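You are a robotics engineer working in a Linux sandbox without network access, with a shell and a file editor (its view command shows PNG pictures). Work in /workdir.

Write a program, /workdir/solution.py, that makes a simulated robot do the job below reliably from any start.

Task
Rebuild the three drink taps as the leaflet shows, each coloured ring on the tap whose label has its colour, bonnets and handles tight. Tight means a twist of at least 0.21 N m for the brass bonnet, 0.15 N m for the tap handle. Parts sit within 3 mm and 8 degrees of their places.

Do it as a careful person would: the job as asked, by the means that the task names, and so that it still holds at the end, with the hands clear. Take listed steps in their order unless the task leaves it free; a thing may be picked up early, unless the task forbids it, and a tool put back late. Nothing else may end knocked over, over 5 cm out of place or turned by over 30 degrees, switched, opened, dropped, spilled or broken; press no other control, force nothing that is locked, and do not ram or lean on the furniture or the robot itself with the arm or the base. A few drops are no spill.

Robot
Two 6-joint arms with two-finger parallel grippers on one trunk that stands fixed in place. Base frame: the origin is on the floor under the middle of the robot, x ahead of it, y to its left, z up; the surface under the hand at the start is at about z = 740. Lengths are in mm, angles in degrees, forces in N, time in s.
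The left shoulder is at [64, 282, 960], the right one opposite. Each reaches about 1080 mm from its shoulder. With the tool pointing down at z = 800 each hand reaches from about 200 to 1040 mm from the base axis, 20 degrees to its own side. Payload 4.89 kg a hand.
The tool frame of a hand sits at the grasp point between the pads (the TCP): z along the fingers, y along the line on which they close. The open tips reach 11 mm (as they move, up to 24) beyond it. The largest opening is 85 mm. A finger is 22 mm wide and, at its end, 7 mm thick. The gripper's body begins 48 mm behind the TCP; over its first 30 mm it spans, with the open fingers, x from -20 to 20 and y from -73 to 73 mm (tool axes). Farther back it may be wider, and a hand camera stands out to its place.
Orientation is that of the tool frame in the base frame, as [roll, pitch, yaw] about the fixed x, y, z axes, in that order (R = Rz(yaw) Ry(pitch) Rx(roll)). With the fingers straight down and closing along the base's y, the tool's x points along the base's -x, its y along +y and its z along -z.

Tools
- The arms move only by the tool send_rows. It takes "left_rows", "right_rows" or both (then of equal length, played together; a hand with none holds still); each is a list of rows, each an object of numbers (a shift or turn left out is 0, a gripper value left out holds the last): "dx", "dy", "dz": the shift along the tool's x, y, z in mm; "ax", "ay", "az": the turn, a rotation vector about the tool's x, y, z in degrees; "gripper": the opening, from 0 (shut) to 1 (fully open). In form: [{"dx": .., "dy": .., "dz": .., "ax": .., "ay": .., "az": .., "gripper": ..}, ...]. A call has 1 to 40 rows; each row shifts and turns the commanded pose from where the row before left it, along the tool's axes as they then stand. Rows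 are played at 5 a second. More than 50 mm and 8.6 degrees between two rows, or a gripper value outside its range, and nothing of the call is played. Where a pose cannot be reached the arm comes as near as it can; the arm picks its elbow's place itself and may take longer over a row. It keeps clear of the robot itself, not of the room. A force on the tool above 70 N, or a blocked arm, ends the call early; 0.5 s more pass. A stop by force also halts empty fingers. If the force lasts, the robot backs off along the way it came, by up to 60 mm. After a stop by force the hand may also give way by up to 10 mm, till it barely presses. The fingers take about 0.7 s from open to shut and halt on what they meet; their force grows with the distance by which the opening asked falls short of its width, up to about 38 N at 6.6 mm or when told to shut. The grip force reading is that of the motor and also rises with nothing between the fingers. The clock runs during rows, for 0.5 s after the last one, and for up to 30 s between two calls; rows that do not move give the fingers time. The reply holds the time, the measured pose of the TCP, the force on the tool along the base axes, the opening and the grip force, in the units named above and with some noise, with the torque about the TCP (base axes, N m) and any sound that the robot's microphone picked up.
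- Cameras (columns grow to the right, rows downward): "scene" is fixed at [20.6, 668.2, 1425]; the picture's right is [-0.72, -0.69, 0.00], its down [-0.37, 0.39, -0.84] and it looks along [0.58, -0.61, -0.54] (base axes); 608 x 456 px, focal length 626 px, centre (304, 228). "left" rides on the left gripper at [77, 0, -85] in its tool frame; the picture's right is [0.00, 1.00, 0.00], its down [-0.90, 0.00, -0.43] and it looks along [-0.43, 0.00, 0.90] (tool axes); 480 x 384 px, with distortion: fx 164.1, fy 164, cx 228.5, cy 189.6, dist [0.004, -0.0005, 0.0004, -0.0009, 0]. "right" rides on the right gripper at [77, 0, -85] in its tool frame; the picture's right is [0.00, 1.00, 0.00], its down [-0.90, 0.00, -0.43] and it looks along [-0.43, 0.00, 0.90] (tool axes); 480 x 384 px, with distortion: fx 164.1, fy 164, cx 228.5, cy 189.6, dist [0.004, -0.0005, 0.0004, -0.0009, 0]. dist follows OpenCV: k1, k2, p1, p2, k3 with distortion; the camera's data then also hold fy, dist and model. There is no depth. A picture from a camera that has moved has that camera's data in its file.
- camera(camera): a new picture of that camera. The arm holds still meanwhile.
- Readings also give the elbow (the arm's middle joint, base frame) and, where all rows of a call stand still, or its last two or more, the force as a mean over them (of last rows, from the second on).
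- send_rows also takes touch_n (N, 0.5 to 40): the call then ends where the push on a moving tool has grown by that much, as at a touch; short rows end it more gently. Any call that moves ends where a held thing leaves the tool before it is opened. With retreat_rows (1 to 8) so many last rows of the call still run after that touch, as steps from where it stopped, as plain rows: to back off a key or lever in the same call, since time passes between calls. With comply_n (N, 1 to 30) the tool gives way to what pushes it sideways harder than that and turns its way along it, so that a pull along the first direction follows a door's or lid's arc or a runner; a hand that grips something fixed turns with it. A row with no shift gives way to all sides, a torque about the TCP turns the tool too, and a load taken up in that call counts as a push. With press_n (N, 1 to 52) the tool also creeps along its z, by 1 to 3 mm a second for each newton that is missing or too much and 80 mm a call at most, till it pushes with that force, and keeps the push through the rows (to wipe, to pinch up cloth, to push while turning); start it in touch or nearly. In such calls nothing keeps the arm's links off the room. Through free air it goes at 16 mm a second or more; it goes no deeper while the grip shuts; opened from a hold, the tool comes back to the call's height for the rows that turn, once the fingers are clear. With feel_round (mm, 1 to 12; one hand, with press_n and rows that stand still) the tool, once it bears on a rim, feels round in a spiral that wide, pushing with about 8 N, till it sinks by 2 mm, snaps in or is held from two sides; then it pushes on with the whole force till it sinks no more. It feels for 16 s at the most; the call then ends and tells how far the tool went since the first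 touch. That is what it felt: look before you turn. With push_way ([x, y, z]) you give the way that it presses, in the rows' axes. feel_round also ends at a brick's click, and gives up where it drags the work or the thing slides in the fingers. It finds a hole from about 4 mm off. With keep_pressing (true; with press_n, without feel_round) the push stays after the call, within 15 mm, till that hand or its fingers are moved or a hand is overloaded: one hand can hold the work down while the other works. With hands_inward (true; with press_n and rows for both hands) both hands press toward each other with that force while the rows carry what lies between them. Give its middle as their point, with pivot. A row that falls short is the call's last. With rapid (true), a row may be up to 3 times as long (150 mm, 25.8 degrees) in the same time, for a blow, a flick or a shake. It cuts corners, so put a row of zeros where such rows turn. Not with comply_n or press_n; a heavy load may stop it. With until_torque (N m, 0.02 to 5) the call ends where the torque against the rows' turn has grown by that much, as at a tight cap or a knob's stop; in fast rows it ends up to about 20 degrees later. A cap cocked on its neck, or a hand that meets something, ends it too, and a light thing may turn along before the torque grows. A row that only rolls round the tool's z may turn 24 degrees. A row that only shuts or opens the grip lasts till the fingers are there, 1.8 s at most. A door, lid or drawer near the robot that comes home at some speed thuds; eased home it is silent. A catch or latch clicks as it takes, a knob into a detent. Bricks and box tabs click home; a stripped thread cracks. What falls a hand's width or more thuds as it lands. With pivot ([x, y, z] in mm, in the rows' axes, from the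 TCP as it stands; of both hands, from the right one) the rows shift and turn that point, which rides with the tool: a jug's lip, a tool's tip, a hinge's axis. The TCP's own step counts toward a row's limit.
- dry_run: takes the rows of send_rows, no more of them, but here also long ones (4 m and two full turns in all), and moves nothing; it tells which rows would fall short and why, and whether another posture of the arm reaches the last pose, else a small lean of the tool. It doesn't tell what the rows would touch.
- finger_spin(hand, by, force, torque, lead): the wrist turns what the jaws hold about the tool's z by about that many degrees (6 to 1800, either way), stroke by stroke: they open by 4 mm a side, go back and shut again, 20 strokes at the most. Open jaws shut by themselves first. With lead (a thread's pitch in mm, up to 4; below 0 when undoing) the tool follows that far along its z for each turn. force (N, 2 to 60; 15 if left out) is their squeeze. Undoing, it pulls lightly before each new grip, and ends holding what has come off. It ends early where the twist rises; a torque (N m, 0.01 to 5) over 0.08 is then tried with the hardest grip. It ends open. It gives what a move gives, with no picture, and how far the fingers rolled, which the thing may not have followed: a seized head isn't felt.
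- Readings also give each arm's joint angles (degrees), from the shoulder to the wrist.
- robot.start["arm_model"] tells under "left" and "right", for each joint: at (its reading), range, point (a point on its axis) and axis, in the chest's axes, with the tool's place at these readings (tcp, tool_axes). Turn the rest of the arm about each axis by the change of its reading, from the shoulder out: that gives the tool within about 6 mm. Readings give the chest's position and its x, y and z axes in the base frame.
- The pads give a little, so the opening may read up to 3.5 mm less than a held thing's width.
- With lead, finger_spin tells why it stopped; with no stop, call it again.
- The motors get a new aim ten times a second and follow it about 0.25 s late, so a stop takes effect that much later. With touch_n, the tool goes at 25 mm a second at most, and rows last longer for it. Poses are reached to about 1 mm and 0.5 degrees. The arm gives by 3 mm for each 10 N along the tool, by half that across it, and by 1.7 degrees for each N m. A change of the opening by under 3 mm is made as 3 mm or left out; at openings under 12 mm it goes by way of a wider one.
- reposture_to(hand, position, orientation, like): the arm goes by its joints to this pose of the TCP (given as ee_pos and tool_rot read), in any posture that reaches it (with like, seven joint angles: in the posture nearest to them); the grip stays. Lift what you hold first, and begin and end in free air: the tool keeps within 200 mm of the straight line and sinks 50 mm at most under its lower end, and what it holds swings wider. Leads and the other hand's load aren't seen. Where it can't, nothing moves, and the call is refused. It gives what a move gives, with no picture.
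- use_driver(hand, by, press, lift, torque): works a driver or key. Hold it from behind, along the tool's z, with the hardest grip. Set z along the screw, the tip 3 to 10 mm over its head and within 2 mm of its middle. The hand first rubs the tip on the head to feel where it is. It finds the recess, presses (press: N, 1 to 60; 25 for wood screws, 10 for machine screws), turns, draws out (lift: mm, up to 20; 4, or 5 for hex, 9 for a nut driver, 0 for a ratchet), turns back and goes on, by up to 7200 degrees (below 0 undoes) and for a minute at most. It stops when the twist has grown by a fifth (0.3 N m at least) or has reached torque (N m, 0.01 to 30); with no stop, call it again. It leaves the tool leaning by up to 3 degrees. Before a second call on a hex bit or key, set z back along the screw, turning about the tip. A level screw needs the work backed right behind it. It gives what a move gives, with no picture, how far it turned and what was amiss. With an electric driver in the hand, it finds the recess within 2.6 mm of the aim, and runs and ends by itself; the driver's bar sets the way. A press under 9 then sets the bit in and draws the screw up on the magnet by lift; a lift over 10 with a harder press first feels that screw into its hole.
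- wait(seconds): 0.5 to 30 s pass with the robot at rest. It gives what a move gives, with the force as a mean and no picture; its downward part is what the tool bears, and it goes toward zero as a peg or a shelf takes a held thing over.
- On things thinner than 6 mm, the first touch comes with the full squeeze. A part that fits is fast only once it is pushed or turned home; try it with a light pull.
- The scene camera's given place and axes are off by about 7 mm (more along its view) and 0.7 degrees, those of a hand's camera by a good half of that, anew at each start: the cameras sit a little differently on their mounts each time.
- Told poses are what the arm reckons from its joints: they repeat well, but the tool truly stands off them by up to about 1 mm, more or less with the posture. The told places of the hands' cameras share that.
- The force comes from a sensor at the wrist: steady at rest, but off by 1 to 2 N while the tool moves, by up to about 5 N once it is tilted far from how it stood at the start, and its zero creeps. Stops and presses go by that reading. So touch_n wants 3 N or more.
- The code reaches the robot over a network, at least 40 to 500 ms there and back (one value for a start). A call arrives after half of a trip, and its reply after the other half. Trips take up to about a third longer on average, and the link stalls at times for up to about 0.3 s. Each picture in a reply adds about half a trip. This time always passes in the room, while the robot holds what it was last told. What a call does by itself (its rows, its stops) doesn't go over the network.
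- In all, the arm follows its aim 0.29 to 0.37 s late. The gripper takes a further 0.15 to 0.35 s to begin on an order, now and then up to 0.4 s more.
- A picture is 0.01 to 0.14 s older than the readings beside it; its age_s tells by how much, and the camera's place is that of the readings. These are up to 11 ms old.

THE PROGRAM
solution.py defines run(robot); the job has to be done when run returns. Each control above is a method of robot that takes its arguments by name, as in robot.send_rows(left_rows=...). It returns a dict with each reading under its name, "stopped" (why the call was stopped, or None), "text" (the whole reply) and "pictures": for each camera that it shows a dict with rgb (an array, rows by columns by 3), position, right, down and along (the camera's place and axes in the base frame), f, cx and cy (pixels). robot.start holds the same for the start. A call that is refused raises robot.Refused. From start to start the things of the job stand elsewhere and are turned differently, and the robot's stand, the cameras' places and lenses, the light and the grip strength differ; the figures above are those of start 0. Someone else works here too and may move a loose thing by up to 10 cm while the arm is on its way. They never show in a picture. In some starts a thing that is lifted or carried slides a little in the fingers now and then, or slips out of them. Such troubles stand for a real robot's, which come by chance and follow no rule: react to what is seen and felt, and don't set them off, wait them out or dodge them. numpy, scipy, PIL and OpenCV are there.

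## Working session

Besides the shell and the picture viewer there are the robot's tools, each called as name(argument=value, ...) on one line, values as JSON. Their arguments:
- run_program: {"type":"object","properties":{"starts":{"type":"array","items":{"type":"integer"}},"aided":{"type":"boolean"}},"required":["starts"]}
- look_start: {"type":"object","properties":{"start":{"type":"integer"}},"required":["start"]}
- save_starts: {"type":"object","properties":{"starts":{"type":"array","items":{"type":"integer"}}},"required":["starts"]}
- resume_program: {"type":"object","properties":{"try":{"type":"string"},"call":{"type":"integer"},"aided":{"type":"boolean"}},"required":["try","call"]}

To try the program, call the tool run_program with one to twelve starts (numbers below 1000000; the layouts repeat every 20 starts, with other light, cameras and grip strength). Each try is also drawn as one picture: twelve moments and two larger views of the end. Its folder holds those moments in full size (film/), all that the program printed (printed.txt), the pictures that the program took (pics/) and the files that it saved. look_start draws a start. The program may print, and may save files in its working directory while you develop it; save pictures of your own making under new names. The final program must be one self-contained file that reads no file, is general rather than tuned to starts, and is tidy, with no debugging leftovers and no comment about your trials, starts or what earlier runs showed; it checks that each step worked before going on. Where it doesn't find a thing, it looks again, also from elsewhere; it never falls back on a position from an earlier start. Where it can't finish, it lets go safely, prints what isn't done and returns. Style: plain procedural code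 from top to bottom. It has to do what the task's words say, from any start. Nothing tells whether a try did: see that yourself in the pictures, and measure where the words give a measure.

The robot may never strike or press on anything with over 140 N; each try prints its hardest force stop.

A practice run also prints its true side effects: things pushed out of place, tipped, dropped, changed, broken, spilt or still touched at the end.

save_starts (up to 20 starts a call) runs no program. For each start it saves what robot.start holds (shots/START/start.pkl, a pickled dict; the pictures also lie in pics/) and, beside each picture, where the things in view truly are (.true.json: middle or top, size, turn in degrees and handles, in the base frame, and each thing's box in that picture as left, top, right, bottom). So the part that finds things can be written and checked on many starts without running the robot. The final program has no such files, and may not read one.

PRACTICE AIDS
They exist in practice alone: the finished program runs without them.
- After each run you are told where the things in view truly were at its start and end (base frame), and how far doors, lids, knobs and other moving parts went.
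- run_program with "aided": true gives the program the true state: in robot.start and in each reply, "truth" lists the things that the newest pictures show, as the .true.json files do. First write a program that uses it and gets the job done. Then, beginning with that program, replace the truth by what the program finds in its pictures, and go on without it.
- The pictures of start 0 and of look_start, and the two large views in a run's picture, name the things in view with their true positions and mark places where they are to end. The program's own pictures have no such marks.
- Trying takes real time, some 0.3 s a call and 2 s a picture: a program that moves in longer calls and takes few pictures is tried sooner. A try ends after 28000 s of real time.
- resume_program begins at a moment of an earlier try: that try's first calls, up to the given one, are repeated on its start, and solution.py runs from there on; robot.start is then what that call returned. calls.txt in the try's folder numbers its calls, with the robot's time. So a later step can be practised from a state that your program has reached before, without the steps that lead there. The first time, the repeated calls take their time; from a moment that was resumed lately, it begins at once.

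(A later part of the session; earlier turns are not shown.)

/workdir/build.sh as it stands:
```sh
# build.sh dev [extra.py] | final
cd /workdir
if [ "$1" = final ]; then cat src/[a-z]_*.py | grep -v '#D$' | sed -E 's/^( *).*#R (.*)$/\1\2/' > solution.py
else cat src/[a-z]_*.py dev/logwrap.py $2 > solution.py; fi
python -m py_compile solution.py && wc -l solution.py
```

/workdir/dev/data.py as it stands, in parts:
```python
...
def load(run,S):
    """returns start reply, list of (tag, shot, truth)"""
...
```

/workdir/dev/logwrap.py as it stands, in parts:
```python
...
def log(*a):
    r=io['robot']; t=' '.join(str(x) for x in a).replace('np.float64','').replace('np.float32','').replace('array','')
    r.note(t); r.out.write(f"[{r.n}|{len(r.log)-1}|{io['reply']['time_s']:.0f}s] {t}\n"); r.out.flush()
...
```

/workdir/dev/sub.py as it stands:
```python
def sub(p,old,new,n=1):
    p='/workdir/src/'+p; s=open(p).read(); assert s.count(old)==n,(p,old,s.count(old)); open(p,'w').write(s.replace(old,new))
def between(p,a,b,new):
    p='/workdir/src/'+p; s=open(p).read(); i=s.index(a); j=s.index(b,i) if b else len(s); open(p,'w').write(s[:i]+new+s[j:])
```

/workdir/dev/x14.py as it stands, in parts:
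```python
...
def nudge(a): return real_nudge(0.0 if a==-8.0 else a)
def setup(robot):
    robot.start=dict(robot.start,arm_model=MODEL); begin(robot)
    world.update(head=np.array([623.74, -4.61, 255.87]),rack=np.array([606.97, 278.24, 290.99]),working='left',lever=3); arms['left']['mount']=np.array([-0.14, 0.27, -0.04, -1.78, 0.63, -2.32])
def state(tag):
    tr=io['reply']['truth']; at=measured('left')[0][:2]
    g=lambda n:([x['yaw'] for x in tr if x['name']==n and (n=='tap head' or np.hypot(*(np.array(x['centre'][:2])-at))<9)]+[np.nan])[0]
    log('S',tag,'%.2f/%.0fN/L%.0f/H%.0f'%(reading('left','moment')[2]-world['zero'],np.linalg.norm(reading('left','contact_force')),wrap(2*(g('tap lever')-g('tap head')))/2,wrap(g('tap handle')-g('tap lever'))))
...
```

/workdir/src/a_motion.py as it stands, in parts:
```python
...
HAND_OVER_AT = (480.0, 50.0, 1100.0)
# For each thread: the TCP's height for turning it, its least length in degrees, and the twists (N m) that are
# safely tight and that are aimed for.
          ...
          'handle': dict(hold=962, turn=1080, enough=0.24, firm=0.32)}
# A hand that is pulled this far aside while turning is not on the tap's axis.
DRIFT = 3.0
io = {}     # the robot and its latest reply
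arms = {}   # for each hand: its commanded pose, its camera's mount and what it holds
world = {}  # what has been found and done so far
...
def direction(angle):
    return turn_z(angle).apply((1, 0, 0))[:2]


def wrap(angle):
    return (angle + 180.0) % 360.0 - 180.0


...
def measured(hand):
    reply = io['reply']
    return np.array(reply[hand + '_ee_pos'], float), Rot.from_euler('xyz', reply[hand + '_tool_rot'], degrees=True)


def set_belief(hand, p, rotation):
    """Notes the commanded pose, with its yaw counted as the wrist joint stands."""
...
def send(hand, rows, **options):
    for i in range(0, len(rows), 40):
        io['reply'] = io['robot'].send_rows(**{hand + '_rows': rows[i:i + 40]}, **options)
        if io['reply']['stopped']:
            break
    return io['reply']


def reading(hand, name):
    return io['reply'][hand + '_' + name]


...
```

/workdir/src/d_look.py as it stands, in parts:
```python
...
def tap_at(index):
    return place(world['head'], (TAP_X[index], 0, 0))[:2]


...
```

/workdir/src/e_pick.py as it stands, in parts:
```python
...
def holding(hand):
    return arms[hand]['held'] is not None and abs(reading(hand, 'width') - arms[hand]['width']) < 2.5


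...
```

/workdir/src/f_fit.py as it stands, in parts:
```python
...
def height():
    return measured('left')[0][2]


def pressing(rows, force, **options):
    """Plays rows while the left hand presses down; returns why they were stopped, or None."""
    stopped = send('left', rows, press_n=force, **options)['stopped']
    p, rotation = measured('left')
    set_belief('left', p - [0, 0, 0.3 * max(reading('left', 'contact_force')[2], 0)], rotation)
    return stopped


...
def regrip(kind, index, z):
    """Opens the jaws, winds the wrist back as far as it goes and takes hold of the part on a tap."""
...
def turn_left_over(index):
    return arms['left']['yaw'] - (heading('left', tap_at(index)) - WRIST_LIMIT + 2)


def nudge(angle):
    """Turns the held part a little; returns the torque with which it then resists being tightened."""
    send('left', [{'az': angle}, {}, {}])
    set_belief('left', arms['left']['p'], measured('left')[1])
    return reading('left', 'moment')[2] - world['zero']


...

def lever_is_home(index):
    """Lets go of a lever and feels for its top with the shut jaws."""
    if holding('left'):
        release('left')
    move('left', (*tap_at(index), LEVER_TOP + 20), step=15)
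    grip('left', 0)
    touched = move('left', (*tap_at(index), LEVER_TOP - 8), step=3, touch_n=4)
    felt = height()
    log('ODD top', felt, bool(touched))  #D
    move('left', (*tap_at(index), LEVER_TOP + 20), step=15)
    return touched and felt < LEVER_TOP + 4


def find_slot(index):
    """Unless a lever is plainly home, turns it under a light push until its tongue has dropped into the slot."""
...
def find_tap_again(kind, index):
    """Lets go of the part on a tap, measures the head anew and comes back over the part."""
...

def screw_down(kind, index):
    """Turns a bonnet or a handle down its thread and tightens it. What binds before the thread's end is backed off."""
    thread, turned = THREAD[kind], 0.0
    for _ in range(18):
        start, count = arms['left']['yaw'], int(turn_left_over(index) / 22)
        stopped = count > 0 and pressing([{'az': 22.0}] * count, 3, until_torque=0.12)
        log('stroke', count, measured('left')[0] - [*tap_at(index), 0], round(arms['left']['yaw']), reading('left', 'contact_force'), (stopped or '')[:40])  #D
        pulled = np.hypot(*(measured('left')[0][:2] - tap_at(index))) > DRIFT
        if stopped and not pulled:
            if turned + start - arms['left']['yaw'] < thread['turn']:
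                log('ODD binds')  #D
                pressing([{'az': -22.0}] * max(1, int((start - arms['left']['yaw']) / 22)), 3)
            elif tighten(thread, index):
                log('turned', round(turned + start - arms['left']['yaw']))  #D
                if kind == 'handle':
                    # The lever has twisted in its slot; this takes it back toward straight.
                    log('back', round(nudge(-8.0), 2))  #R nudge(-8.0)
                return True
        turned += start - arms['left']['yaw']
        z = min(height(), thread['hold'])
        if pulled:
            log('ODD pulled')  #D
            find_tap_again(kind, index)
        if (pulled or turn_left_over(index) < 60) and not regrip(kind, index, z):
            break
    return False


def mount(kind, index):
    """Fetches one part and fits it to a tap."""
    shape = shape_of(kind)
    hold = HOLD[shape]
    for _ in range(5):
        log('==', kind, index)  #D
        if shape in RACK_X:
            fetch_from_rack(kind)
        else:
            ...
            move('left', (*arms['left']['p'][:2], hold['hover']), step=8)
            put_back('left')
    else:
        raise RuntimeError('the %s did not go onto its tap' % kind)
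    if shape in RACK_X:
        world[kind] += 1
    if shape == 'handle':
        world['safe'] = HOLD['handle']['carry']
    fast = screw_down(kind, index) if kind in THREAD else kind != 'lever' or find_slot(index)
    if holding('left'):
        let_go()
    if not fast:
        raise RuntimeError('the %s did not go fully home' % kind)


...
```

```bash
cd /workdir && cp -r src src_v6 && grep -h "turned" runs/03[3-7]*/log.txt runs/04[56]*/log.txt | awk '{print $NF}' | sort -n | awk '{b=int($1/20)*20; c[b]++} END{for(k in c) print k,c[k]}' | sort -n | tr '\n' ';'; echo
cd dev && python - <<'E'
from sub import *
between('a_motion.py',"# For each thread:","# A hand that is pulled",'''# For each thread: the TCP's height for turning it, how many degrees it runs freely at the least and as a rule, the step
# in which it is tightened, and the twists (N m) that are safely tight and that are aimed for. A handle pulls its lever
# up against the bonnet and eases the bonnet's seat, so the bonnet is made much tighter than the handle.
THREAD = {'bonnet': dict(hold=871, least=720, free=1040, step=5.0, enough=0.27, firm=0.62),
          'handle': dict(hold=962, least=1080, free=1400, step=3.0, enough=0.2, firm=0.24)}
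''')
between('f_fit.py',"def nudge(","def lever_is_home","")
between('f_fit.py',"def screw_down(","def mount(",'''def pulled_aside(index):
    return np.hypot(*(measured('left')[0][:2] - tap_at(index))) > DRIFT


def ready_to_turn(kind, index, angle):
    """Takes a new grip if the hand is off the tap's axis or the wrist has less than angle left. False if that fails."""
    z = min(height(), THREAD[kind]['hold'])
    if pulled_aside(index):
        log('ODD pulled')  #D
        find_tap_again(kind, index)
    return (holding('left') and turn_left_over(index) >= angle) or regrip(kind, index, z)


def run_down(kind, index):
    """Spins a bonnet or a handle down to just short of its seat. What binds early is backed off."""
    thread, turned = THREAD[kind], 0.0
    for _ in range(18):
        if not ready_to_turn(kind, index, 60):
            break
        start = arms['left']['yaw']
        count = int(min(turn_left_over(index), thread['free'] - turned) / 22)
        stopped = pressing([{'az': 22.0}] * count, 3, until_torque=0.12)
        log('stroke', count, measured('left')[0] - [*tap_at(index), 0], round(arms['left']['yaw']), reading('left', 'contact_force'), (stopped or '')[:40])  #D
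        if stopped and not pulled_aside(index):
            if turned + start - arms['left']['yaw'] > thread['least']:
                log('ODD early seat')  #D
                return True
            log('ODD binds')  #D
            pressing([{'az': -22.0}] * max(1, int((start - arms['left']['yaw']) / 22)), 3)
        turned += start - arms['left']['yaw']
        if turned > thread['free'] - 22:
            return True
    return False


def tighten(kind, index):
    """Turns on in small steps, never back, until the twist is firm or stays high while the pads slip."""
    thread, twists = THREAD[kind], [0.0]
    while len(twists) < 120 and ready_to_turn(kind, index, 150 if len(twists) == 1 else 15):
        if max(twists[-4:]) < 0.06:
            pressing([{'az': 10.0}, {}, {}], 3)
        else:
            send('left', [{'az': thread['step']}, {}, {}])
            set_belief('left', arms['left']['p'], measured('left')[1])
        twists.append(reading('left', 'moment')[2] - world['zero'])
        high = sum(twist > thread['enough'] for twist in twists)
        if high > 10 or (high > 1 and twists[-1] > thread['firm']):
            log('curve', np.array(twists))  #D
            return True
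    log('ODD curve', np.array(twists))  #D
    return False


''')
sub('f_fit.py',"fast = screw_down(kind, index) if kind in THREAD else kind != 'lever' or find_slot(index)","fast = run_down(kind, index) and tighten(kind, index) if kind in THREAD else kind != 'lever' or find_slot(index)")
E
cd .. && cat > dev/x16.py <<'E'
# what bonnet and handle hold after the new tightening
def brief():
    tr=io['reply']['truth']; at=measured('left')[0][:2]
    g=lambda n,k='yaw':([x[k] for x in tr if x['name']==n and (n=='tap head' or (np.hypot(*(np.array(x['centre'][:2])-at))<8 and x['centre'][2]>840))]+[np.nan])[0]
    return '%.2f/B%.0f/L%.0f/H%.0f'%(reading('left','moment')[2]-world['zero'],wrap(g('brass bonnet')-g('tap head')),wrap(2*(g('tap lever')-g('tap head')))/2,wrap(g('tap handle')-g('tap head')))
def nudge(a,n=1):
    send('left',[{'az':a}]*n+[{},{}]); set_belief('left',arms['left']['p'],measured('left')[1])
    return reading('left','moment')[2]-world['zero']
real_tighten=tighten
def tighten(kind,index):
    ok=real_tighten(kind,index); out=[brief()]
    if kind=='bonnet':
        if index==1:
            ready_to_turn(kind,index,70); nudge(20.0,3); out.append(brief())
    else:
        ready_to_turn(kind,index,45)
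        for to in (0,0.32,0.4):
            if to:
                for _ in range(20):
                    if nudge(3.0)>to or turn_left_over(index)<5: break
                out.append('| '+brief())
            for _ in range(2): t=nudge(-3.0); out.append(brief())
            if t>-0.08: break
    log('S',kind,index,' '.join(out))
    return ok
E
sh build.sh dev dev/x16.py
```

```text
1080 39;1100 35;1120 17;1160 2;1460 13;1480 80;
1472 solution.py
```

run_program(starts=[530,532,534,535,538], aided=true)

```text
start 530: the program ran to its end; ended at 1143 s after 683 calls; force stops 0; side effects: none; picture: runs/053_start530/film.png
truly, at the start (base frame, mm): tap head middle [670.0, 90.0, 796.0], turned -90.0 degrees; tap lever middle [664.0, 285.0, 777.0], turned -86.0 degrees; nylon bush middle [677.0, -97.0, 744.0], turned 70.0 degrees; blue ring middle [602.0, -319.0, 747.0], turned 172.0 degrees; tap lever middle [724.0, 289.0, 777.0], turned -86.0 degrees; nylon bush middle [795.0, 187.0, 744.0], turned -19.0 degrees; red ring middle [545.0, -92.0, 747.0], turned 33.0 degrees; tap lever middle [784.0, 293.0, 777.0], turned -86.0 degrees; nylon bush middle [476.0, 33.0, 744.0], turned -161.0 degrees; yellow ring middle [450.0, 80.0, 747.0], turned -107.0 degrees; brass bonnet middle [538.0, -293.0, 750.0], turned 75.0 degrees; tap handle middle [660.0, 345.0, 810.0], turned 94.0 degrees; brass bonnet middle [561.0, -205.0, 750.0], turned 61.0 degrees; tap handle middle [720.0, 349.0, 810.0], turned 94.0 degrees; brass bonnet middle [720.0, -190.0, 750.0], turned -93.0 degrees; tap handle middle [780.0, 353.0, 810.0], turned 94.0 degrees
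truly, at the end (base frame, mm): tap head middle [668.0, 90.0, 796.0], turned -90.0 degrees; blue ring middle [648.0, 181.0, 872.0], turned 172.0 degrees; red ring middle [648.0, 91.0, 872.0], turned 35.0 degrees; yellow ring middle [647.0, 0.0, 872.0], turned -107.0 degrees; brass bonnet middle [648.0, 90.0, 854.0], turned 68.0 degrees; tap handle middle [648.0, 181.0, 925.0], turned -48.0 degrees; brass bonnet middle [648.0, 180.0, 854.0], turned 27.0 degrees; tap handle middle [648.0, 90.0, 925.0], turned -39.0 degrees; brass bonnet middle [648.0, 0.0, 854.0], turned -107.0 degrees; tap handle middle [648.0, 0.0, 925.0], turned -53.0 degrees

start 532: the program ran to its end; ended at 1196 s after 669 calls; force stops 0; side effects: none; picture: runs/053_start532/film.png
truly, at the start (base frame, mm): tap head middle [516.0, 8.0, 796.0], turned 168.0 degrees; tap lever middle [606.0, 255.0, 777.0], turned -56.0 degrees; nylon bush middle [716.0, -103.0, 744.0], turned 148.0 degrees; blue ring middle [394.0, -269.0, 747.0], turned 23.0 degrees; tap lever middle [656.0, 289.0, 777.0], turned -56.0 degrees; nylon bush middle [445.0, -223.0, 744.0], turned 57.0 degrees; red ring middle [736.0, -38.0, 747.0], turned -167.0 degrees; tap lever middle [705.0, 323.0, 777.0], turned -56.0 degrees; nylon bush middle [708.0, 129.0, 744.0], turned 96.0 degrees; yellow ring middle [663.0, -195.0, 747.0], turned 162.0 degrees; brass bonnet middle [602.0, -220.0, 750.0], turned -174.0 degrees; tap handle middle [572.0, 305.0, 810.0], turned 124.0 degrees; brass bonnet middle [671.0, -286.0, 750.0], turned -140.0 degrees; tap handle middle [622.0, 339.0, 810.0], turned 124.0 degrees; brass bonnet middle [468.0, -291.0, 750.0], turned -88.0 degrees; tap handle middle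 [672.0, 373.0, 810.0], turned 124.0 degrees
truly, at the end (base frame, mm): tap head middle [516.0, 8.0, 796.0], turned 168.0 degrees; blue ring middle [609.0, 8.0, 872.0], turned 25.0 degrees; red ring middle [521.0, 28.0, 872.0], turned 141.0 degrees; yellow ring middle [433.0, 47.0, 872.0], turned 161.0 degrees; brass bonnet middle [521.0, 28.0, 854.0], turned -165.0 degrees; tap handle middle [609.0, 9.0, 925.0], turned -150.0 degrees; brass bonnet middle [433.0, 47.0, 854.0], turned -68.0 degrees; tap handle middle [521.0, 28.0, 925.0], turned -144.0 degrees; brass bonnet middle [609.0, 8.0, 854.0], turned -105.0 degrees; tap handle middle [433.0, 47.0, 925.0], turned -149.0 degrees

start 534: the program ran to its end; ended at 1096 s after 628 calls; force stops 0; side effects: none; picture: runs/053_start534/film.png
truly, at the start (base frame, mm): tap head middle [578.0, 32.0, 796.0], turned -4.0 degrees; tap lever middle [537.0, 236.0, 777.0], turned -70.0 degrees; nylon bush middle [407.0, -164.0, 744.0], turned -129.0 degrees; blue ring middle [467.0, -244.0, 747.0], turned -113.0 degrees; tap lever middle [593.0, 256.0, 777.0], turned -70.0 degrees; nylon bush middle [701.0, -304.0, 744.0], turned -87.0 degrees; red ring middle [660.0, -297.0, 747.0], turned -121.0 degrees; tap lever middle [649.0, 277.0, 777.0], turned -70.0 degrees; nylon bush middle [559.0, -231.0, 744.0], turned 127.0 degrees; yellow ring middle [470.0, -308.0, 747.0], turned 90.0 degrees; brass bonnet middle [632.0, -108.0, 750.0], turned 52.0 degrees; tap handle middle [516.0, 292.0, 810.0], turned 110.0 degrees; brass bonnet middle [553.0, -178.0, 750.0], turned -49.0 degrees; tap handle middle [572.0, 313.0, 810.0], turned 110.0 degrees; brass bonnet middle [682.0, -170.0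, 750.0], turned 113.0 degrees; tap handle middle [629.0, 333.0, 810.0], turned 110.0 degrees
truly, at the end (base frame, mm): tap head middle [577.0, 31.0, 796.0], turned -4.0 degrees; blue ring middle [486.0, 17.0, 872.0], turned -113.0 degrees; red ring middle [576.0, 11.0, 872.0], turned -120.0 degrees; yellow ring middle [666.0, 5.0, 872.0], turned 92.0 degrees; brass bonnet middle [576.0, 11.0, 854.0], turned 44.0 degrees; tap handle middle [486.0, 17.0, 925.0], turned 47.0 degrees; brass bonnet middle [486.0, 18.0, 854.0], turned -56.0 degrees; tap handle middle [576.0, 11.0, 925.0], turned 38.0 degrees; brass bonnet middle [666.0, 5.0, 854.0], turned 106.0 degrees; tap handle middle [666.0, 4.0, 925.0], turned 39.0 degrees; grind collar middle [595.0, 655.0, 755.0], turned 90.0 degrees

start 535: the program ran to its end; ended at 1359 s after 660 calls; force stops 0; side effects: none; picture: runs/053_start535/film.png
truly, at the start (base frame, mm): tap head middle [614.0, 68.0, 796.0], turned -93.0 degrees; tap lever middle [564.0, 286.0, 777.0], turned -76.0 degrees; nylon bush middle [498.0, 49.0, 744.0], turned 6.0 degrees; blue ring middle [661.0, -375.0, 747.0], turned -162.0 degrees; tap lever middle [623.0, 300.0, 777.0], turned -76.0 degrees; nylon bush middle [370.0, -122.0, 744.0], turned -69.0 degrees; red ring middle [638.0, -180.0, 747.0], turned -87.0 degrees; tap lever middle [681.0, 314.0, 777.0], turned -76.0 degrees; nylon bush middle [501.0, -124.0, 744.0], turned 108.0 degrees; yellow ring middle [426.0, -164.0, 747.0], turned -2.0 degrees; brass bonnet middle [412.0, 18.0, 750.0], turned -145.0 degrees; tap handle middle [550.0, 345.0, 810.0], turned 104.0 degrees; brass bonnet middle [564.0, -115.0, 750.0], turned 82.0 degrees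; tap handle middle [609.0, 359.0, 810.0], turned 104.0 degrees; brass bonnet middle [474.0, -342.0, 750.0], turned 118.0 degrees; tap handle middle [667.0, 373.0, 810.0], turned 104.0 degrees
truly, at the end (base frame, mm): tap head middle [614.0, 67.0, 796.0], turned -93.0 degrees; blue ring middle [599.0, 158.0, 872.0], turned -162.0 degrees; red ring middle [594.0, 69.0, 872.0], turned -89.0 degrees; yellow ring middle [590.0, -21.0, 872.0], turned -4.0 degrees; brass bonnet middle [599.0, 158.0, 854.0], turned 177.0 degrees; tap handle middle [599.0, 158.0, 925.0], turned -47.0 degrees; brass bonnet middle [595.0, 68.0, 854.0], turned 4.0 degrees; tap handle middle [595.0, 69.0, 925.0], turned -50.0 degrees; brass bonnet middle [590.0, -21.0, 854.0], turned 103.0 degrees; tap handle middle [590.0, -21.0, 925.0], turned -51.0 degrees; drying rack middle [616.0, 330.0, 758.0], turned -76.0 degrees

start 538: the program ran to its end; ended at 1126 s after 642 calls; force stops 0; side effects: none; picture: runs/053_start538/film.png
truly, at the start (base frame, mm): tap head middle [621.0, 74.0, 796.0], turned -87.0 degrees; tap lever middle [592.0, 345.0, 777.0], turned -68.0 degrees; nylon bush middle [751.0, -269.0, 744.0], turned 47.0 degrees; blue ring middle [742.0, -89.0, 747.0], turned -42.0 degrees; tap lever middle [648.0, 368.0, 777.0], turned -68.0 degrees; nylon bush middle [421.0, -128.0, 744.0], turned -101.0 degrees; red ring middle [472.0, 42.0, 747.0], turned -129.0 degrees; tap lever middle [703.0, 391.0, 777.0], turned -68.0 degrees; nylon bush middle [669.0, -298.0, 744.0], turned 82.0 degrees; yellow ring middle [452.0, -283.0, 747.0], turned 138.0 degrees; brass bonnet middle [544.0, -143.0, 750.0], turned -116.0 degrees; tap handle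 middle [570.0, 401.0, 810.0], turned 112.0 degrees; brass bonnet middle [470.0, -67.0, 750.0], turned -31.0 degrees; tap handle middle [625.0, 423.0, 810.0], turned 112.0 degrees; brass bonnet middle [385.0, 121.0, 750.0], turned 60.0 degrees; tap handle middle [680.0, 446.0, 810.0], turned 112.0 degrees
truly, at the end (base frame, mm): tap head middle [620.0, 73.0, 796.0], turned -86.0 degrees; blue ring middle [594.0, 162.0, 872.0], turned -177.0 degrees; red ring middle [599.0, 71.0, 872.0], turned -126.0 degrees; tap lever middle [605.0, -18.0, 861.0], turned -92.0 degrees; yellow ring middle [605.0, -18.0, 872.0], turned 138.0 degrees; brass bonnet middle [605.0, -18.0, 854.0], turned -121.0 degrees; tap handle middle [594.0, 162.0, 925.0], turned -26.0 degrees; brass bonnet middle [600.0, 72.0, 854.0], turned -40.0 degrees; tap handle middle [600.0, 72.0, 925.0], turned -42.0 degrees; brass bonnet middle [594.0, 162.0, 854.0], turned 50.0 degrees; tap handle middle [605.0, -18.0, 925.0], turned -45.0 degrees; drying rack middle [636.0, 396.0, 758.0], turned -68.0 degrees
```

```bash
cd /workdir; cat runs/053_*/printed.txt; for d in runs/053_*; do echo "== $d"; grep -h "curve\| S \|ODD" $d/log.txt | sed 's/^\[[^]]*\] //; s/  */ /g; s/ 0\./ ./g; s/-0\./-./g'; done
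```

```text
== runs/053_start530
ODD top 915.8 True
curve [ . .01 -.02 .01 .02 .01 .04 .08 .22 .29 .42 .53 .36 .3 .25 .17 .25 .38 .39 .26 .22 .23 .29 .34 .34 .31]
S bonnet 0 .31/B117/L-2/Hnan
ODD pulled
curve [0. .03 .02 .01 .11 .28 .22 .2 .26 .35 .35 .35 .51 .59 .38 .37 .18 .16 .08 .45 .42 .28]
S bonnet 1 .28/B158/L-2/Hnan .26/B158/L-2/Hnan
curve [0. .03 .01 .02 .04 .4 .38 .26 .31 .23 .29 .14 .37 .32 .26 .24 .12 .23 .49 .39 .28 .26 .19 .16 .47 .54]
S bonnet 2 .54/B-17/L-1/Hnan
curve [0. .02 .02 . .04 .04 .06 .08 .1 .1 .08 .12 .14 .14 .19 .21 .2 .23 .27]
S handle 0 .27/B117/L-7/H49 -.23/B117/L-6/H51 -.22/B117/L-6/H54 | .33/B117/L-7/H43 -.28/B117/L-7/H45 -.27/B117/L-6/H48 | .42/B117/L-7/H37 -.35/B117/L-7/H38 -.31/B117/L-7/H42
curve [0. .01 .05 .07 .06 .05 .06 .07 .1 .07 .1 .1 .1 .11 .11 .12 .15 .16 .17 .22 .24 .25]
S handle 1 .25/B158/L-7/H59 -.14/B158/L-6/H61 -.11/B158/L-6/H64 | .34/B158/L-6/H50 -.22/B158/L-6/H52 -.17/B158/L-6/H55 | .44/B158/L-6/H44 -.27/B158/L-6/H46 -.25/B158/L-5/H49
curve [0. .03 .04 .02 .06 .05 .07 .06 .06 .06 .09 .07 .11 .13 .13 .13 .14 .13 .16 .17 .21 .25]
S handle 2 .25/B-17/L-8/H53 -.12/B-17/L-7/H55 -.11/B-17/L-7/H58 | .33/B-17/L-8/H44 -.19/B-17/L-7/H46 -.19/B-17/L-7/H49 | .47/B-17/L-8/H32 -.31/B-17/L-8/H34 -.32/B-17/L-7/H37
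== runs/053_start532
ODD top 916.5 True
curve [0. .01 .02 .04 .03 .1 .25 .26 .22 .23 .27 .33 .31 .31 .25 .19 .13 .38 .34 .34 .29 .17 .12 .13 .48 .36 .29 .25 .19 .08 .39]
S bonnet 0 .39/B87/L0/Hnan
curve [0. .04 .03 .03 .06 .07 .13 .27 .24 .23 .14 .34 .46 .37 .32 .27 .3 .24 .37 .38 .37 .33 .23 .32 .42]
S bonnet 1 .42/B27/L0/Hnan .39/B26/L0/Hnan
curve [0. .04 .04 .04 .06 .1 .11 .13 .26 .44 .53 .36 .34 .25 .21 .04 .43 .41 .41 .33 .18 .12 .34 .41 .4 ]
S bonnet 2 .40/B124/L-3/Hnan
curve [0. .01 .04 .03 .03 .05 .09 .09 .09 .1 .13 .17 .17 .17 .19 .21 .25]
S handle 0 .25/B87/L-8/H53 -.21/B87/L-8/H55 -.16/B87/L-8/H58 | .35/B87/L-10/H42 -.28/B87/L-10/H44 -.26/B87/L-9/H47 | .41/B87/L-11/H36 -.35/B87/L-10/H37 -.32/B87/L-10/H41
curve [0. .03 .02 .03 .04 .04 .08 .08 .11 .12 .13 .15 .18 .19 .2 .27 .27]
S handle 1 .27/B27/L-5/H54 -.16/B27/L-4/H56 -.15/B27/L-4/H59 | .36/B27/L-4/H48 -.23/B27/L-4/H50 -.20/B27/L-3/H53 | .42/B27/L-4/H42 -.29/B27/L-4/H44 -.28/B27/L-3/H47
curve [0. .02 .01 .03 .04 .05 .07 .08 .1 .09 .11 .13 .16 .17 .2 .24 .26]
S handle 2 .26/B124/L-7/H53 -.18/B124/L-6/H55 -.16/B124/L-5/H58 | .36/B124/L-6/H47 -.23/B124/L-6/H49 -.24/B124/L-5/H52 | .42/B124/L-6/H39 -.34/B124/L-6/H40 -.33/B124/L-5/H43
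== runs/053_start534
ODD top 916.0 True
ODD top 915.9 True
curve [0. .03 .02 .04 .05 .19 .24 .23 .44 .46 .4 .34 .23 .3 .32 .41 .32 .33 .26 .14 .06 .38 .38]
S bonnet 0 .38/B-51/L-1/Hnan
curve [ . .01 . -.01 . .02 .49 .64]
S bonnet 1 .64/B49/L0/Hnan .47/B48/L0/Hnan
curve [0. .03 .04 .06 . .04 .12 .12 .24 .4 .45 .36 .26 .27 .27 .23 .43 .39 .35 .27 .24 .26 .4 .33 .33 .29 .2 .21 .49]
S bonnet 2 .49/B109/L-6/Hnan
curve [0. .04 .03 .04 .08 .09 .07 .07 .1 .09 .09 .08 .12 .14 .14 .14 .16 .17 .24 .22 .29]
S handle 0 .29/B-51/L-7/H57 -.20/B-51/L-7/H59 -.17/B-51/L-6/H62 | .33/B-52/L-7/H51 -.25/B-52/L-7/H53 -.23/B-52/L-6/H56 | .46/B-52/L-7/H42 -.34/B-52/L-7/H44 -.32/B-52/L-6/H47
curve [0. .02 .03 .03 .02 .04 .09 .12 .14 .14 .18 .2 .19 .2 .21 .24 .27]
S handle 1 .27/B48/L-8/H54 -.22/B48/L-7/H56 -.23/B48/L-7/H59 | .36/B48/L-9/H45 -.26/B48/L-9/H47 -.30/B48/L-8/H50 | .44/B48/L-10/H37 -.30/B48/L-10/H38 -.34/B48/L-9/H41
curve [0. .02 .03 .03 .03 .03 .08 .07 .09 .1 .14 .16 .17 .2 .14 .27 .29]
S handle 2 .29/B110/L-8/H53 -.20/B110/L-7/H55 -.18/B110/L-7/H58 | .37/B110/L-8/H47 -.23/B110/L-7/H49 -.20/B110/L-7/H52 | .42/B110/L-8/H38 -.31/B110/L-8/H40 -.32/B110/L-7/H43
== runs/053_start535
curve [0. . .03 .03 .04 .04 .05 .1 .24 .41 .49 .42 .36 .29 .25 .14 .54 .44 .38 .39 .3 .27 .47]
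S bonnet 0 .47/B-90/L-2/Hnan
curve [0. .03 .03 .04 .04 .08 .26 .36 .5 .38 .5 .41 .34 .3 .3 .48 .51 .4 ]
S bonnet 1 .40/B97/L0/Hnan .15/B96/L0/Hnan
curve [0. .02 .02 .02 .03 .12 .36 .28 .2 .16 .39 .48 .64]
S bonnet 2 .64/B-164/L0/Hnan
curve [0. .03 .03 .04 .04 .05 .08 .1 .12 .14 .15 .16 .17 .16 .17 .22 .23 .26]
S handle 0 .26/B-90/L-6/H51 -.20/B-90/L-6/H53 -.18/B-90/L-6/H57 | .34/B-90/L-7/H46 -.23/B-90/L-6/H48 -.22/B-90/L-6/H50 | .41/B-90/L-7/H40 -.30/B-90/L-7/H42 -.28/B-90/L-6/H45
curve [0. .05 .06 .05 .08 .06 .08 .11 .1 .09 .08 .08 .03 .07 .11 .05 .12 .14 .14 .17 .13 .19 .22 .23 .25]
S handle 1 .25/B97/L-5/H58 -.15/B97/L-5/H60 -.17/B97/L-5/H63 | .33/B97/L-7/H43 -.24/B97/L-7/H45 -.26/B97/L-7/H48 | .42/B97/L-8/H37 -.27/B97/L-8/H39 -.27/B97/L-7/H42
curve [0. .04 .06 .04 .03 .03 .03 .05 .05 .09 .1 .12 .12 .14 .16 .16 .18 .19 .22 .25]
S handle 2 .25/B-164/L-7/H52 -.16/B-164/L-7/H54 -.18/B-164/L-6/H57 | .35/B-164/L-8/H43 -.24/B-164/L-7/H45 -.25/B-164/L-7/H48 | .41/B-164/L-8/H37 -.31/B-164/L-7/H39 -.29/B-164/L-7/H42
== runs/053_start538
curve [ . -.01 .03 .03 .04 .2 .32 .53 .47 .39 .3 .26 .17 .41 .46 .4 .24 .14 .28 .45 .43]
S bonnet 0 .43/B136/L-1/Hnan
curve [ . .03 .03 -.01 .04 .34 .4 .32 .25 .21 . .52 .47 .42 .38 .19 .16 .33 .69]
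S bonnet 1 .69/B47/L-1/Hnan .52/B46/L-1/Hnan
curve [0. .03 .04 .04 .05 .23 .26 .24 .3 .56 .42 .32 .34 .18 .21 .4 .39 .31 .32 .28 .15 .44]
S bonnet 2 .44/B-35/L0/Hnan
curve [0. .02 .04 .04 .04 .05 .1 .1 .12 .15 .17 .19 .24 .25]
S handle 0 .25/B136/L-7/H62 -.16/B136/L-7/H64 -.13/B136/L-7/H68 | .34/B136/L-8/H53 -.21/B136/L-8/H55 -.21/B136/L-7/H58 | .41/B136/L-8/H48 -.33/B136/L-8/H49 -.25/B136/L-7/H52
curve [0. .03 .04 .04 .04 .04 .09 .09 .1 .1 .13 .13 .16 .18 .17 .21 .24]
S handle 1 .24/B46/L-9/H53 -.14/B46/L-8/H55 -.14/B46/L-8/H58 | .33/B46/L-9/H41 -.26/B46/L-8/H43 -.24/B46/L-8/H46 | .41/B46/L-9/H39 -.29/B46/L-8/H40 -.28/B46/L-8/H43
curve [0. .03 .01 .03 .03 .02 .08 .07 .1 .1 .1 .13 .15 .17 .2 .21 .23 .27]
S handle 2 .27/B-35/L-7/H51 -.16/B-35/L-7/H53 -.18/B-35/L-6/H56 | .38/B-35/L-7/H42 -.26/B-35/L-6/H44 -.23/B-35/L-6/H47 | .46/B-35/L-7/H37 -.31/B-35/L-7/H38 -.30/B-35/L-6/H41
```

```bash
cd /workdir && python - <<'E'
src=open('dev/x14.py').read()
model=[l for l in src.split('\n') if l.startswith('MODEL=')][0]
setup=src[src.index('def setup('):src.index('def state(')]
common=model+'\n'+setup+'''
def brief():
    tr=io['reply']['truth']; at=measured('left')[0][:2]
    g=lambda n,k='yaw':([x[k] for x in tr if x['name']==n and (n=='tap head' or (np.hypot(*(np.array(x['centre'][:2])-at))<9 and x['centre'][2]>840))]+[np.nan])[0]
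    return '%.2f/L%.0f/t%.0f'%(reading('left','moment')[2]-world['zero'],wrap(2*(g('tap lever')-g('tap head')))/2,g('tap lever','tilt'))
def go(rows):
    send('left',rows+[{},{}]); p,r=measured('left'); return brief()
def shift(v):
    return dict(zip(('dx','dy','dz'),map(float,measured('left')[1].inv().apply(v))))
def FM(): return 'F%s M%s'%(np.round(reading('left','contact_force')),np.round(reading('left','moment')[:2],2))
def main(robot):
    setup(robot)
    for index in range(HANDLES): mount('handle',index)
'''
open('dev/xc.txt','w').write(common)
open('dev/x17.py','w').write(common+'''
HANDLES=2
real_tighten=tighten
def tighten(kind,index):
    ready_to_turn(kind,index,400); log('S start',go([{'az':10.0}]),FM())
    send('left',[{'az':20.0}]*3); send('left',[{'az':-20.0}]*5); log('S set',go([{'az':15.0}]*2),FM())
    log('S back3',*[go([{'az':-3.0}]) for _ in range(4)])
    log('S slow',*[go([{'az':-1.0}]*15) for _ in range(2)])
    log('S fwd',*[go([{'az':14.0}]) for _ in range(3)])
    go([shift((0,0,1.5))]); log('S lift',FM(),*[go([{'az':-4.0}]) for _ in range(3)],go([{'az':-1.0}]*15),FM())
    log('S liftfwd',*[go([{'az':9.0}]) for _ in range(3)]); go([shift((0,0,-1.5))])
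    log('S back',go([{'az':-20.0}]),go([{'az':-1.0}]*25))
    v=np.r_[2.0*direction(world['head'][2]+90),0]
    go([shift(v)]); log('S side',FM(),*[go([{'az':15.0}]) for _ in range(3)],FM()); go([shift(-v)])
    set_belief('left',*measured('left'))
    ok=real_tighten(kind,index); log('S end',brief())
    return ok
''')
E
sh build.sh dev dev/x17.py
```

```text
1481 solution.py
```

resume_program(try="046_start526", call=466, aided=true)

```text
start 526: the program ran to its end; ended at 1288 s after 197 calls; force stops 0; side effects: none; picture: runs/054_start526/film.png
truly, at the start (base frame, mm): tap head middle [647.0, -12.0, 796.0], turned -103.0 degrees; tap lever middle [562.0, 229.0, 777.0], turned -69.0 degrees; nylon bush middle [735.0, -216.0, 744.0], turned 95.0 degrees; blue ring middle [471.0, -267.0, 747.0], turned 113.0 degrees; tap lever middle [618.0, 250.0, 777.0], turned -69.0 degrees; nylon bush middle [389.0, -158.0, 744.0], turned -107.0 degrees; red ring middle [480.0, -72.0, 747.0], turned 61.0 degrees; tap lever middle [674.0, 272.0, 777.0], turned -69.0 degrees; nylon bush middle [451.0, -149.0, 744.0], turned 68.0 degrees; yellow ring middle [369.0, -99.0, 747.0], turned -131.0 degrees; brass bonnet middle [648.0, -307.0, 750.0], turned 37.0 degrees; tap handle middle [541.0, 285.0, 810.0], turned 111.0 degrees; brass bonnet middle [665.0, -396.0, 750.0], turned 110.0 degrees; tap handle middle [597.0, 306.0, 810.0], turned 111.0 degrees; brass bonnet middle [557.0, -296.0, 750.0], turned -68.0 degrees; tap handle middle [653.0, 328.0, 810.0], turned 111.0 degrees
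truly, at the end (base frame, mm): tap head middle [634.0, 7.0, 796.0], turned -111.0 degrees; blue ring middle [648.0, 98.0, 872.0], turned 107.0 degrees; red ring middle [616.0, 14.0, 872.0], turned 53.0 degrees; tap lever middle [583.0, -69.0, 860.0], turned -111.0 degrees; yellow ring middle [582.0, -70.0, 872.0], turned -135.0 degrees; brass bonnet middle [616.0, 14.0, 854.0], turned 14.0 degrees; tap handle middle [648.0, 98.0, 925.0], turned -45.0 degrees; brass bonnet middle [583.0, -70.0, 854.0], turned 101.0 degrees; tap handle middle [616.0, 14.0, 925.0], turned -47.0 degrees; brass bonnet middle [648.0, 98.0, 854.0], turned -79.0 degrees; tap handle middle [653.0, 328.0, 810.0], turned 111.0 degrees; tap leaflet middle [873.0, -135.0, 873.0], turned -90.0 degrees; drying rack middle [608.0, 278.0, 758.0], turned -69.0 degrees
```

```bash
cd /workdir; cat runs/054_start526/printed.txt | cut -c1-200; grep -h "curve\| S \|ODD" runs/054_start526/log.txt | sed 's/  */ /g; s/ 0\./ ./g; s/-0\./-./g'
```

```text
[36|48|978s] S start .02/L-6/t0 F[-1. -. 1.] M[ .03 -.1 ]
[39|52|983s] S set .04/L-5/t1 F[-3. -2. .] M[-.05 .02]
[43|57|989s] S back3 -.02/L-4/t0 -.02/L-4/t1 -.03/L-3/t1 -.02/L-3/t1
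[45|60|998s] S slow -.03/L-3/t1 -.05/L-1/t2
[48|64|1002s] S fwd .22/L-1/t2 .24/L-2/t2 .23/L-2/t1
[53|70|1013s] S lift F[-6. -6. -4.] M[ .1 -.2] -.09/L-2/t1 -.09/L-1/t1 -.13/L-1/t1 -.12/L1/t2 F[-5. -7. -3.] M[ .04 -.16]
[56|74|1017s] S liftfwd .11/L0/t1 .14/L0/t1 .16/L-1/t1
[59|78|1027s] S back -.06/L-1/t1 -.14/L1/t2
[63|83|1033s] S side F[-10. -7. 1.] M[ .07 -.09] .16/L1/t2 .19/L0/t2 .14/L-1/t1 F[-10. -6. .] M[-.13 . ]
[64|85|1034s] ODD pulled
[95|119|1083s] curve [0. .05 .06 .08 .07 .07 .11 .11 .13 .14 .18 .2 .25 .26]
[95|120|1083s] S end .26/L-6/t0
[136|173|1179s] S start .02/L-7/t0 F[-1. -. -.] M[ .06 -.17]
[139|177|1184s] S set .04/L-6/t1 F[-3. -3. 1.] M[-.11 .11]
[143|182|1190s] S back3 -.02/L-6/t1 -.04/L-5/t1 -.05/L-5/t1 -.05/L-4/t1
[145|185|1199s] S slow -.01/L-3/t1 -.02/L-1/t2
[148|189|1203s] S fwd .22/L-2/t2 .23/L-2/t2 .22/L-2/t2
[153|195|1214s] S lift F[-12. -10. .] M[0.01 .13] -.03/L-2/t2 -.02/L-1/t2 .09/L-1/t2 -.14/L1/t2 F[-10. -8. -.] M[ .11 -.14]
[156|199|1218s] S liftfwd .14/L1/t2 .14/L1/t2 .17/L0/t2
[159|203|1228s] S back -.15/L1/t2 -.19/L3/t2
[163|208|1234s] S side F[-13. -10. 4.] M[ .22 -.01] .25/L2/t2 .21/L2/t2 .20/L1/t2 F[-14. -9. 4.] M[-.13 .27]
[164|210|1235s] ODD pulled
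[195|244|1285s] curve [0. .02 .06 .04 .08 .07 .09 .1 .14 .14 .19 .19 .22 .25]
[195|245|1285s] S end .25/L-3/t0
```

```bash
cd /workdir/dev && cat > t49.py <<'E'
import pickle,sys,numpy as np
np.set_printoptions(suppress=True,linewidth=200,precision=1)
L=pickle.load(open(sys.argv[1],'rb')); lo,hi=int(sys.argv[2]),int(sys.argv[3])
for i,(n,kw,r) in enumerate(L):
    if n!='send_rows' or not lo<=i<=hi: continue
    tr=r.get('truth') or []; rows=kw.get('left_rows') or [{}]
    h=[(t['centre'][:2],t['yaw']) for t in tr if t['name']=='tap head']
    print(i,'az%+.0f/%d'%(sum(x.get('az',0) for x in rows),len(rows)),'P' if 'press_n' in kw else ' ',np.array(r['left_ee_pos']),np.array(r['left_tool_rot']),np.round(r['left_contact_force']),'%.2f %.2f %.2f'%tuple(r['left_moment']),h[0] if h else '')
E
python t49.py ../runs/054_start526/log.pkl 168 208; grep -n "curve\|pulled" ../runs/053_start530/log.txt | cut -c1-60 | head -4
```

```text
169 az+0/1   [617.7   4.7 958. ] [179.8   0.3  80.5] [0. 0. 1.] -0.03 0.02 -0.01 ([637.0, -2.0], -108.0)
170 az-242/17   [617.7   4.6 959. ] [-179.7   -0.4  -37.6] [-1.  0. -0.] -0.05 -0.18 0.00 ([637.0, -2.0], -108.0)
171 az+0/1   [617.6   4.6 959.2] [-179.7   -0.4  -37.6] [-1.  1.  0.] -0.03 -0.13 0.00 ([637.0, -2.0], -108.0)
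172 az+10/3   [617.6   4.7 959.1] [-179.8   -0.4  -47.4] [-1. -0. -0.] 0.06 -0.17 0.02 ([637.0, -2.0], -108.0)
174 az+60/3   [617.5   4.6 959. ] [-179.8   -0.2 -107. ] [-0.  0.  0.] -0.06 0.15 0.19 ([637.0, -2.0], -108.0)
175 az-100/5   [619.1   6.1 959.2] [179.4  -0.4 -30. ] [-3. -1.  1.] -0.15 0.03 -0.02 ([637.0, -2.0], -108.0)
176 az+30/4   [618.9   5.7 959.1] [179.6  -0.6 -59.4] [-3. -3.  1.] -0.11 0.11 0.04 ([637.0, -2.0], -108.0)
178 az-3/3   [619.1   5.3 959. ] [179.7  -0.5 -56.8] [-2. -2.  1.] -0.22 0.22 -0.02 ([637.0, -2.0], -108.0)
179 az-3/3   [619.1   5.5 959. ] [179.6  -0.6 -53.7] [-3. -2.  1.] -0.13 0.11 -0.04 ([637.0, -2.0], -108.0)
180 az-3/3   [619.1   5.7 959.1] [179.6  -0.7 -50.8] [-3. -3.  0.] -0.22 -0.02 -0.05 ([637.0, -2.0], -108.0)
181 az-3/3   [619.4   5.7 959.1] [179.5  -0.6 -47.9] [-3. -2.  1.] -0.23 0.16 -0.05 ([637.0, -2.0], -108.0)
183 az-15/17   [619.5   5.8 959.1] [179.5  -0.5 -32.9] [-1. -1.  0.] 0.07 -0.08 -0.01 ([637.0, -2.0], -108.0)
184 az-15/17   [618.8  11.6 959.4] [178.3  -0.3 -28.9] [-12. -11.   3.] 0.20 -0.04 -0.02 ([634.0, 2.0], -110.0)
186 az+14/3   [618.6  11.8 959.6] [177.8  -0.8 -42.3] [-12. -11.   1.] -0.04 0.07 0.22 ([634.0, 3.0], -110.0)
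187 az+14/3   [618.6  11.6 959.9] [178.   -1.4 -56.2] [-13. -10.   3.] -0.05 -0.04 0.23 ([634.0, 3.0], -110.0)
188 az+14/3   [618.9  11.4 960.2] [178.1  -1.7 -70.2] [-14. -11.   4.] -0.01 0.14 0.22 ([634.0, 3.0], -111.0)
190 az+0/3   [619.4  12.4 960.1] [178.   -1.7 -70.6] [-12. -10.   0.] 0.01 0.13 0.04 ([634.0, 5.0], -111.0)
191 az-4/3   [620.1  12.5 960.2] [177.9  -1.6 -66.6] [-12.  -9.   1.] -0.05 0.12 -0.03 ([634.0, 5.0], -111.0)
192 az-4/3   [619.8  12.8 960. ] [178.   -1.5 -62.7] [-10.  -8.   0.] 0.02 0.11 -0.02 ([634.0, 5.0], -111.0)
193 az-4/3   [620.2  12.8 960.1] [178.   -1.3 -58.5] [-11.  -7.   1.] 0.00 0.04 0.09 ([634.0, 5.0], -111.0)
194 az-15/17   [620.6  13.  959.8] [178.   -0.7 -43.9] [-10.  -8.  -0.] 0.11 -0.14 -0.14 ([634.0, 5.0], -111.0)
196 az+9/3   [620.   13.3 960.1] [178.   -1.1 -52.2] [-10.  -6.   1.] -0.06 0.01 0.14 ([634.0, 5.0], -111.0)
197 az+9/3   [620.   13.3 960.4] [178.1  -1.4 -61.2] [-10.  -8.   1.] -0.15 0.11 0.14 ([634.0, 5.0], -111.0)
198 az+9/3   [619.9  13.1 960.4] [178.1  -1.9 -70. ] [-12. -10.   3.] 0.11 0.16 0.17 ([634.0, 5.0], -111.0)
200 az+0/3   [619.6  13.1 960. ] [178.2  -1.9 -70.2] [-12.  -7.   4.] 0.03 0.13 0.09 ([634.0, 6.0], -111.0)
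201 az-20/3   [619.9  13.  959.6] [178.2  -1.1 -50.8] [-10.  -7.   1.] 0.11 -0.14 -0.15 ([634.0, 6.0], -111.0)
202 az-25/27   [620.2  15.  959.4] [177.7  -0.2 -28.3] [-12. -10.   1.] 0.21 -0.19 -0.19 ([634.0, 6.0], -111.0)
204 az+0/3   [622.5  14.6 960.3] [177.5   0.  -28.1] [-13. -10.   4.] 0.22 -0.01 -0.08 ([635.0, 6.0], -111.0)
205 az+15/3   [622.3  14.3 960.8] [177.4  -0.8 -41.9] [-13.  -6.   4.] 0.01 0.02 0.25 ([635.0, 6.0], -111.0)
206 az+15/3   [621.9  13.5 960.5] [177.6  -1.4 -57. ] [-13.  -7.   4.] -0.17 0.29 0.21 ([635.0, 6.0], -111.0)
207 az+15/3   [621.8  13.1 960.6] [177.7  -1.9 -71.8] [-14.  -9.   4.] -0.13 0.27 0.20 ([635.0, 6.0], -111.0)
66:[244|310|372s] curve [ 0.    0.01 -0.02  0.01  0.02  0.01
81:[289|370|464s] ODD pulled
83:[311|394|493s] curve [0.   0.03 0.02 0.01 0.11 0.28 0.22 
101:[383|484|629s] curve [0.   0.03 0.01 0.02 0.04 0.4  0.38
```

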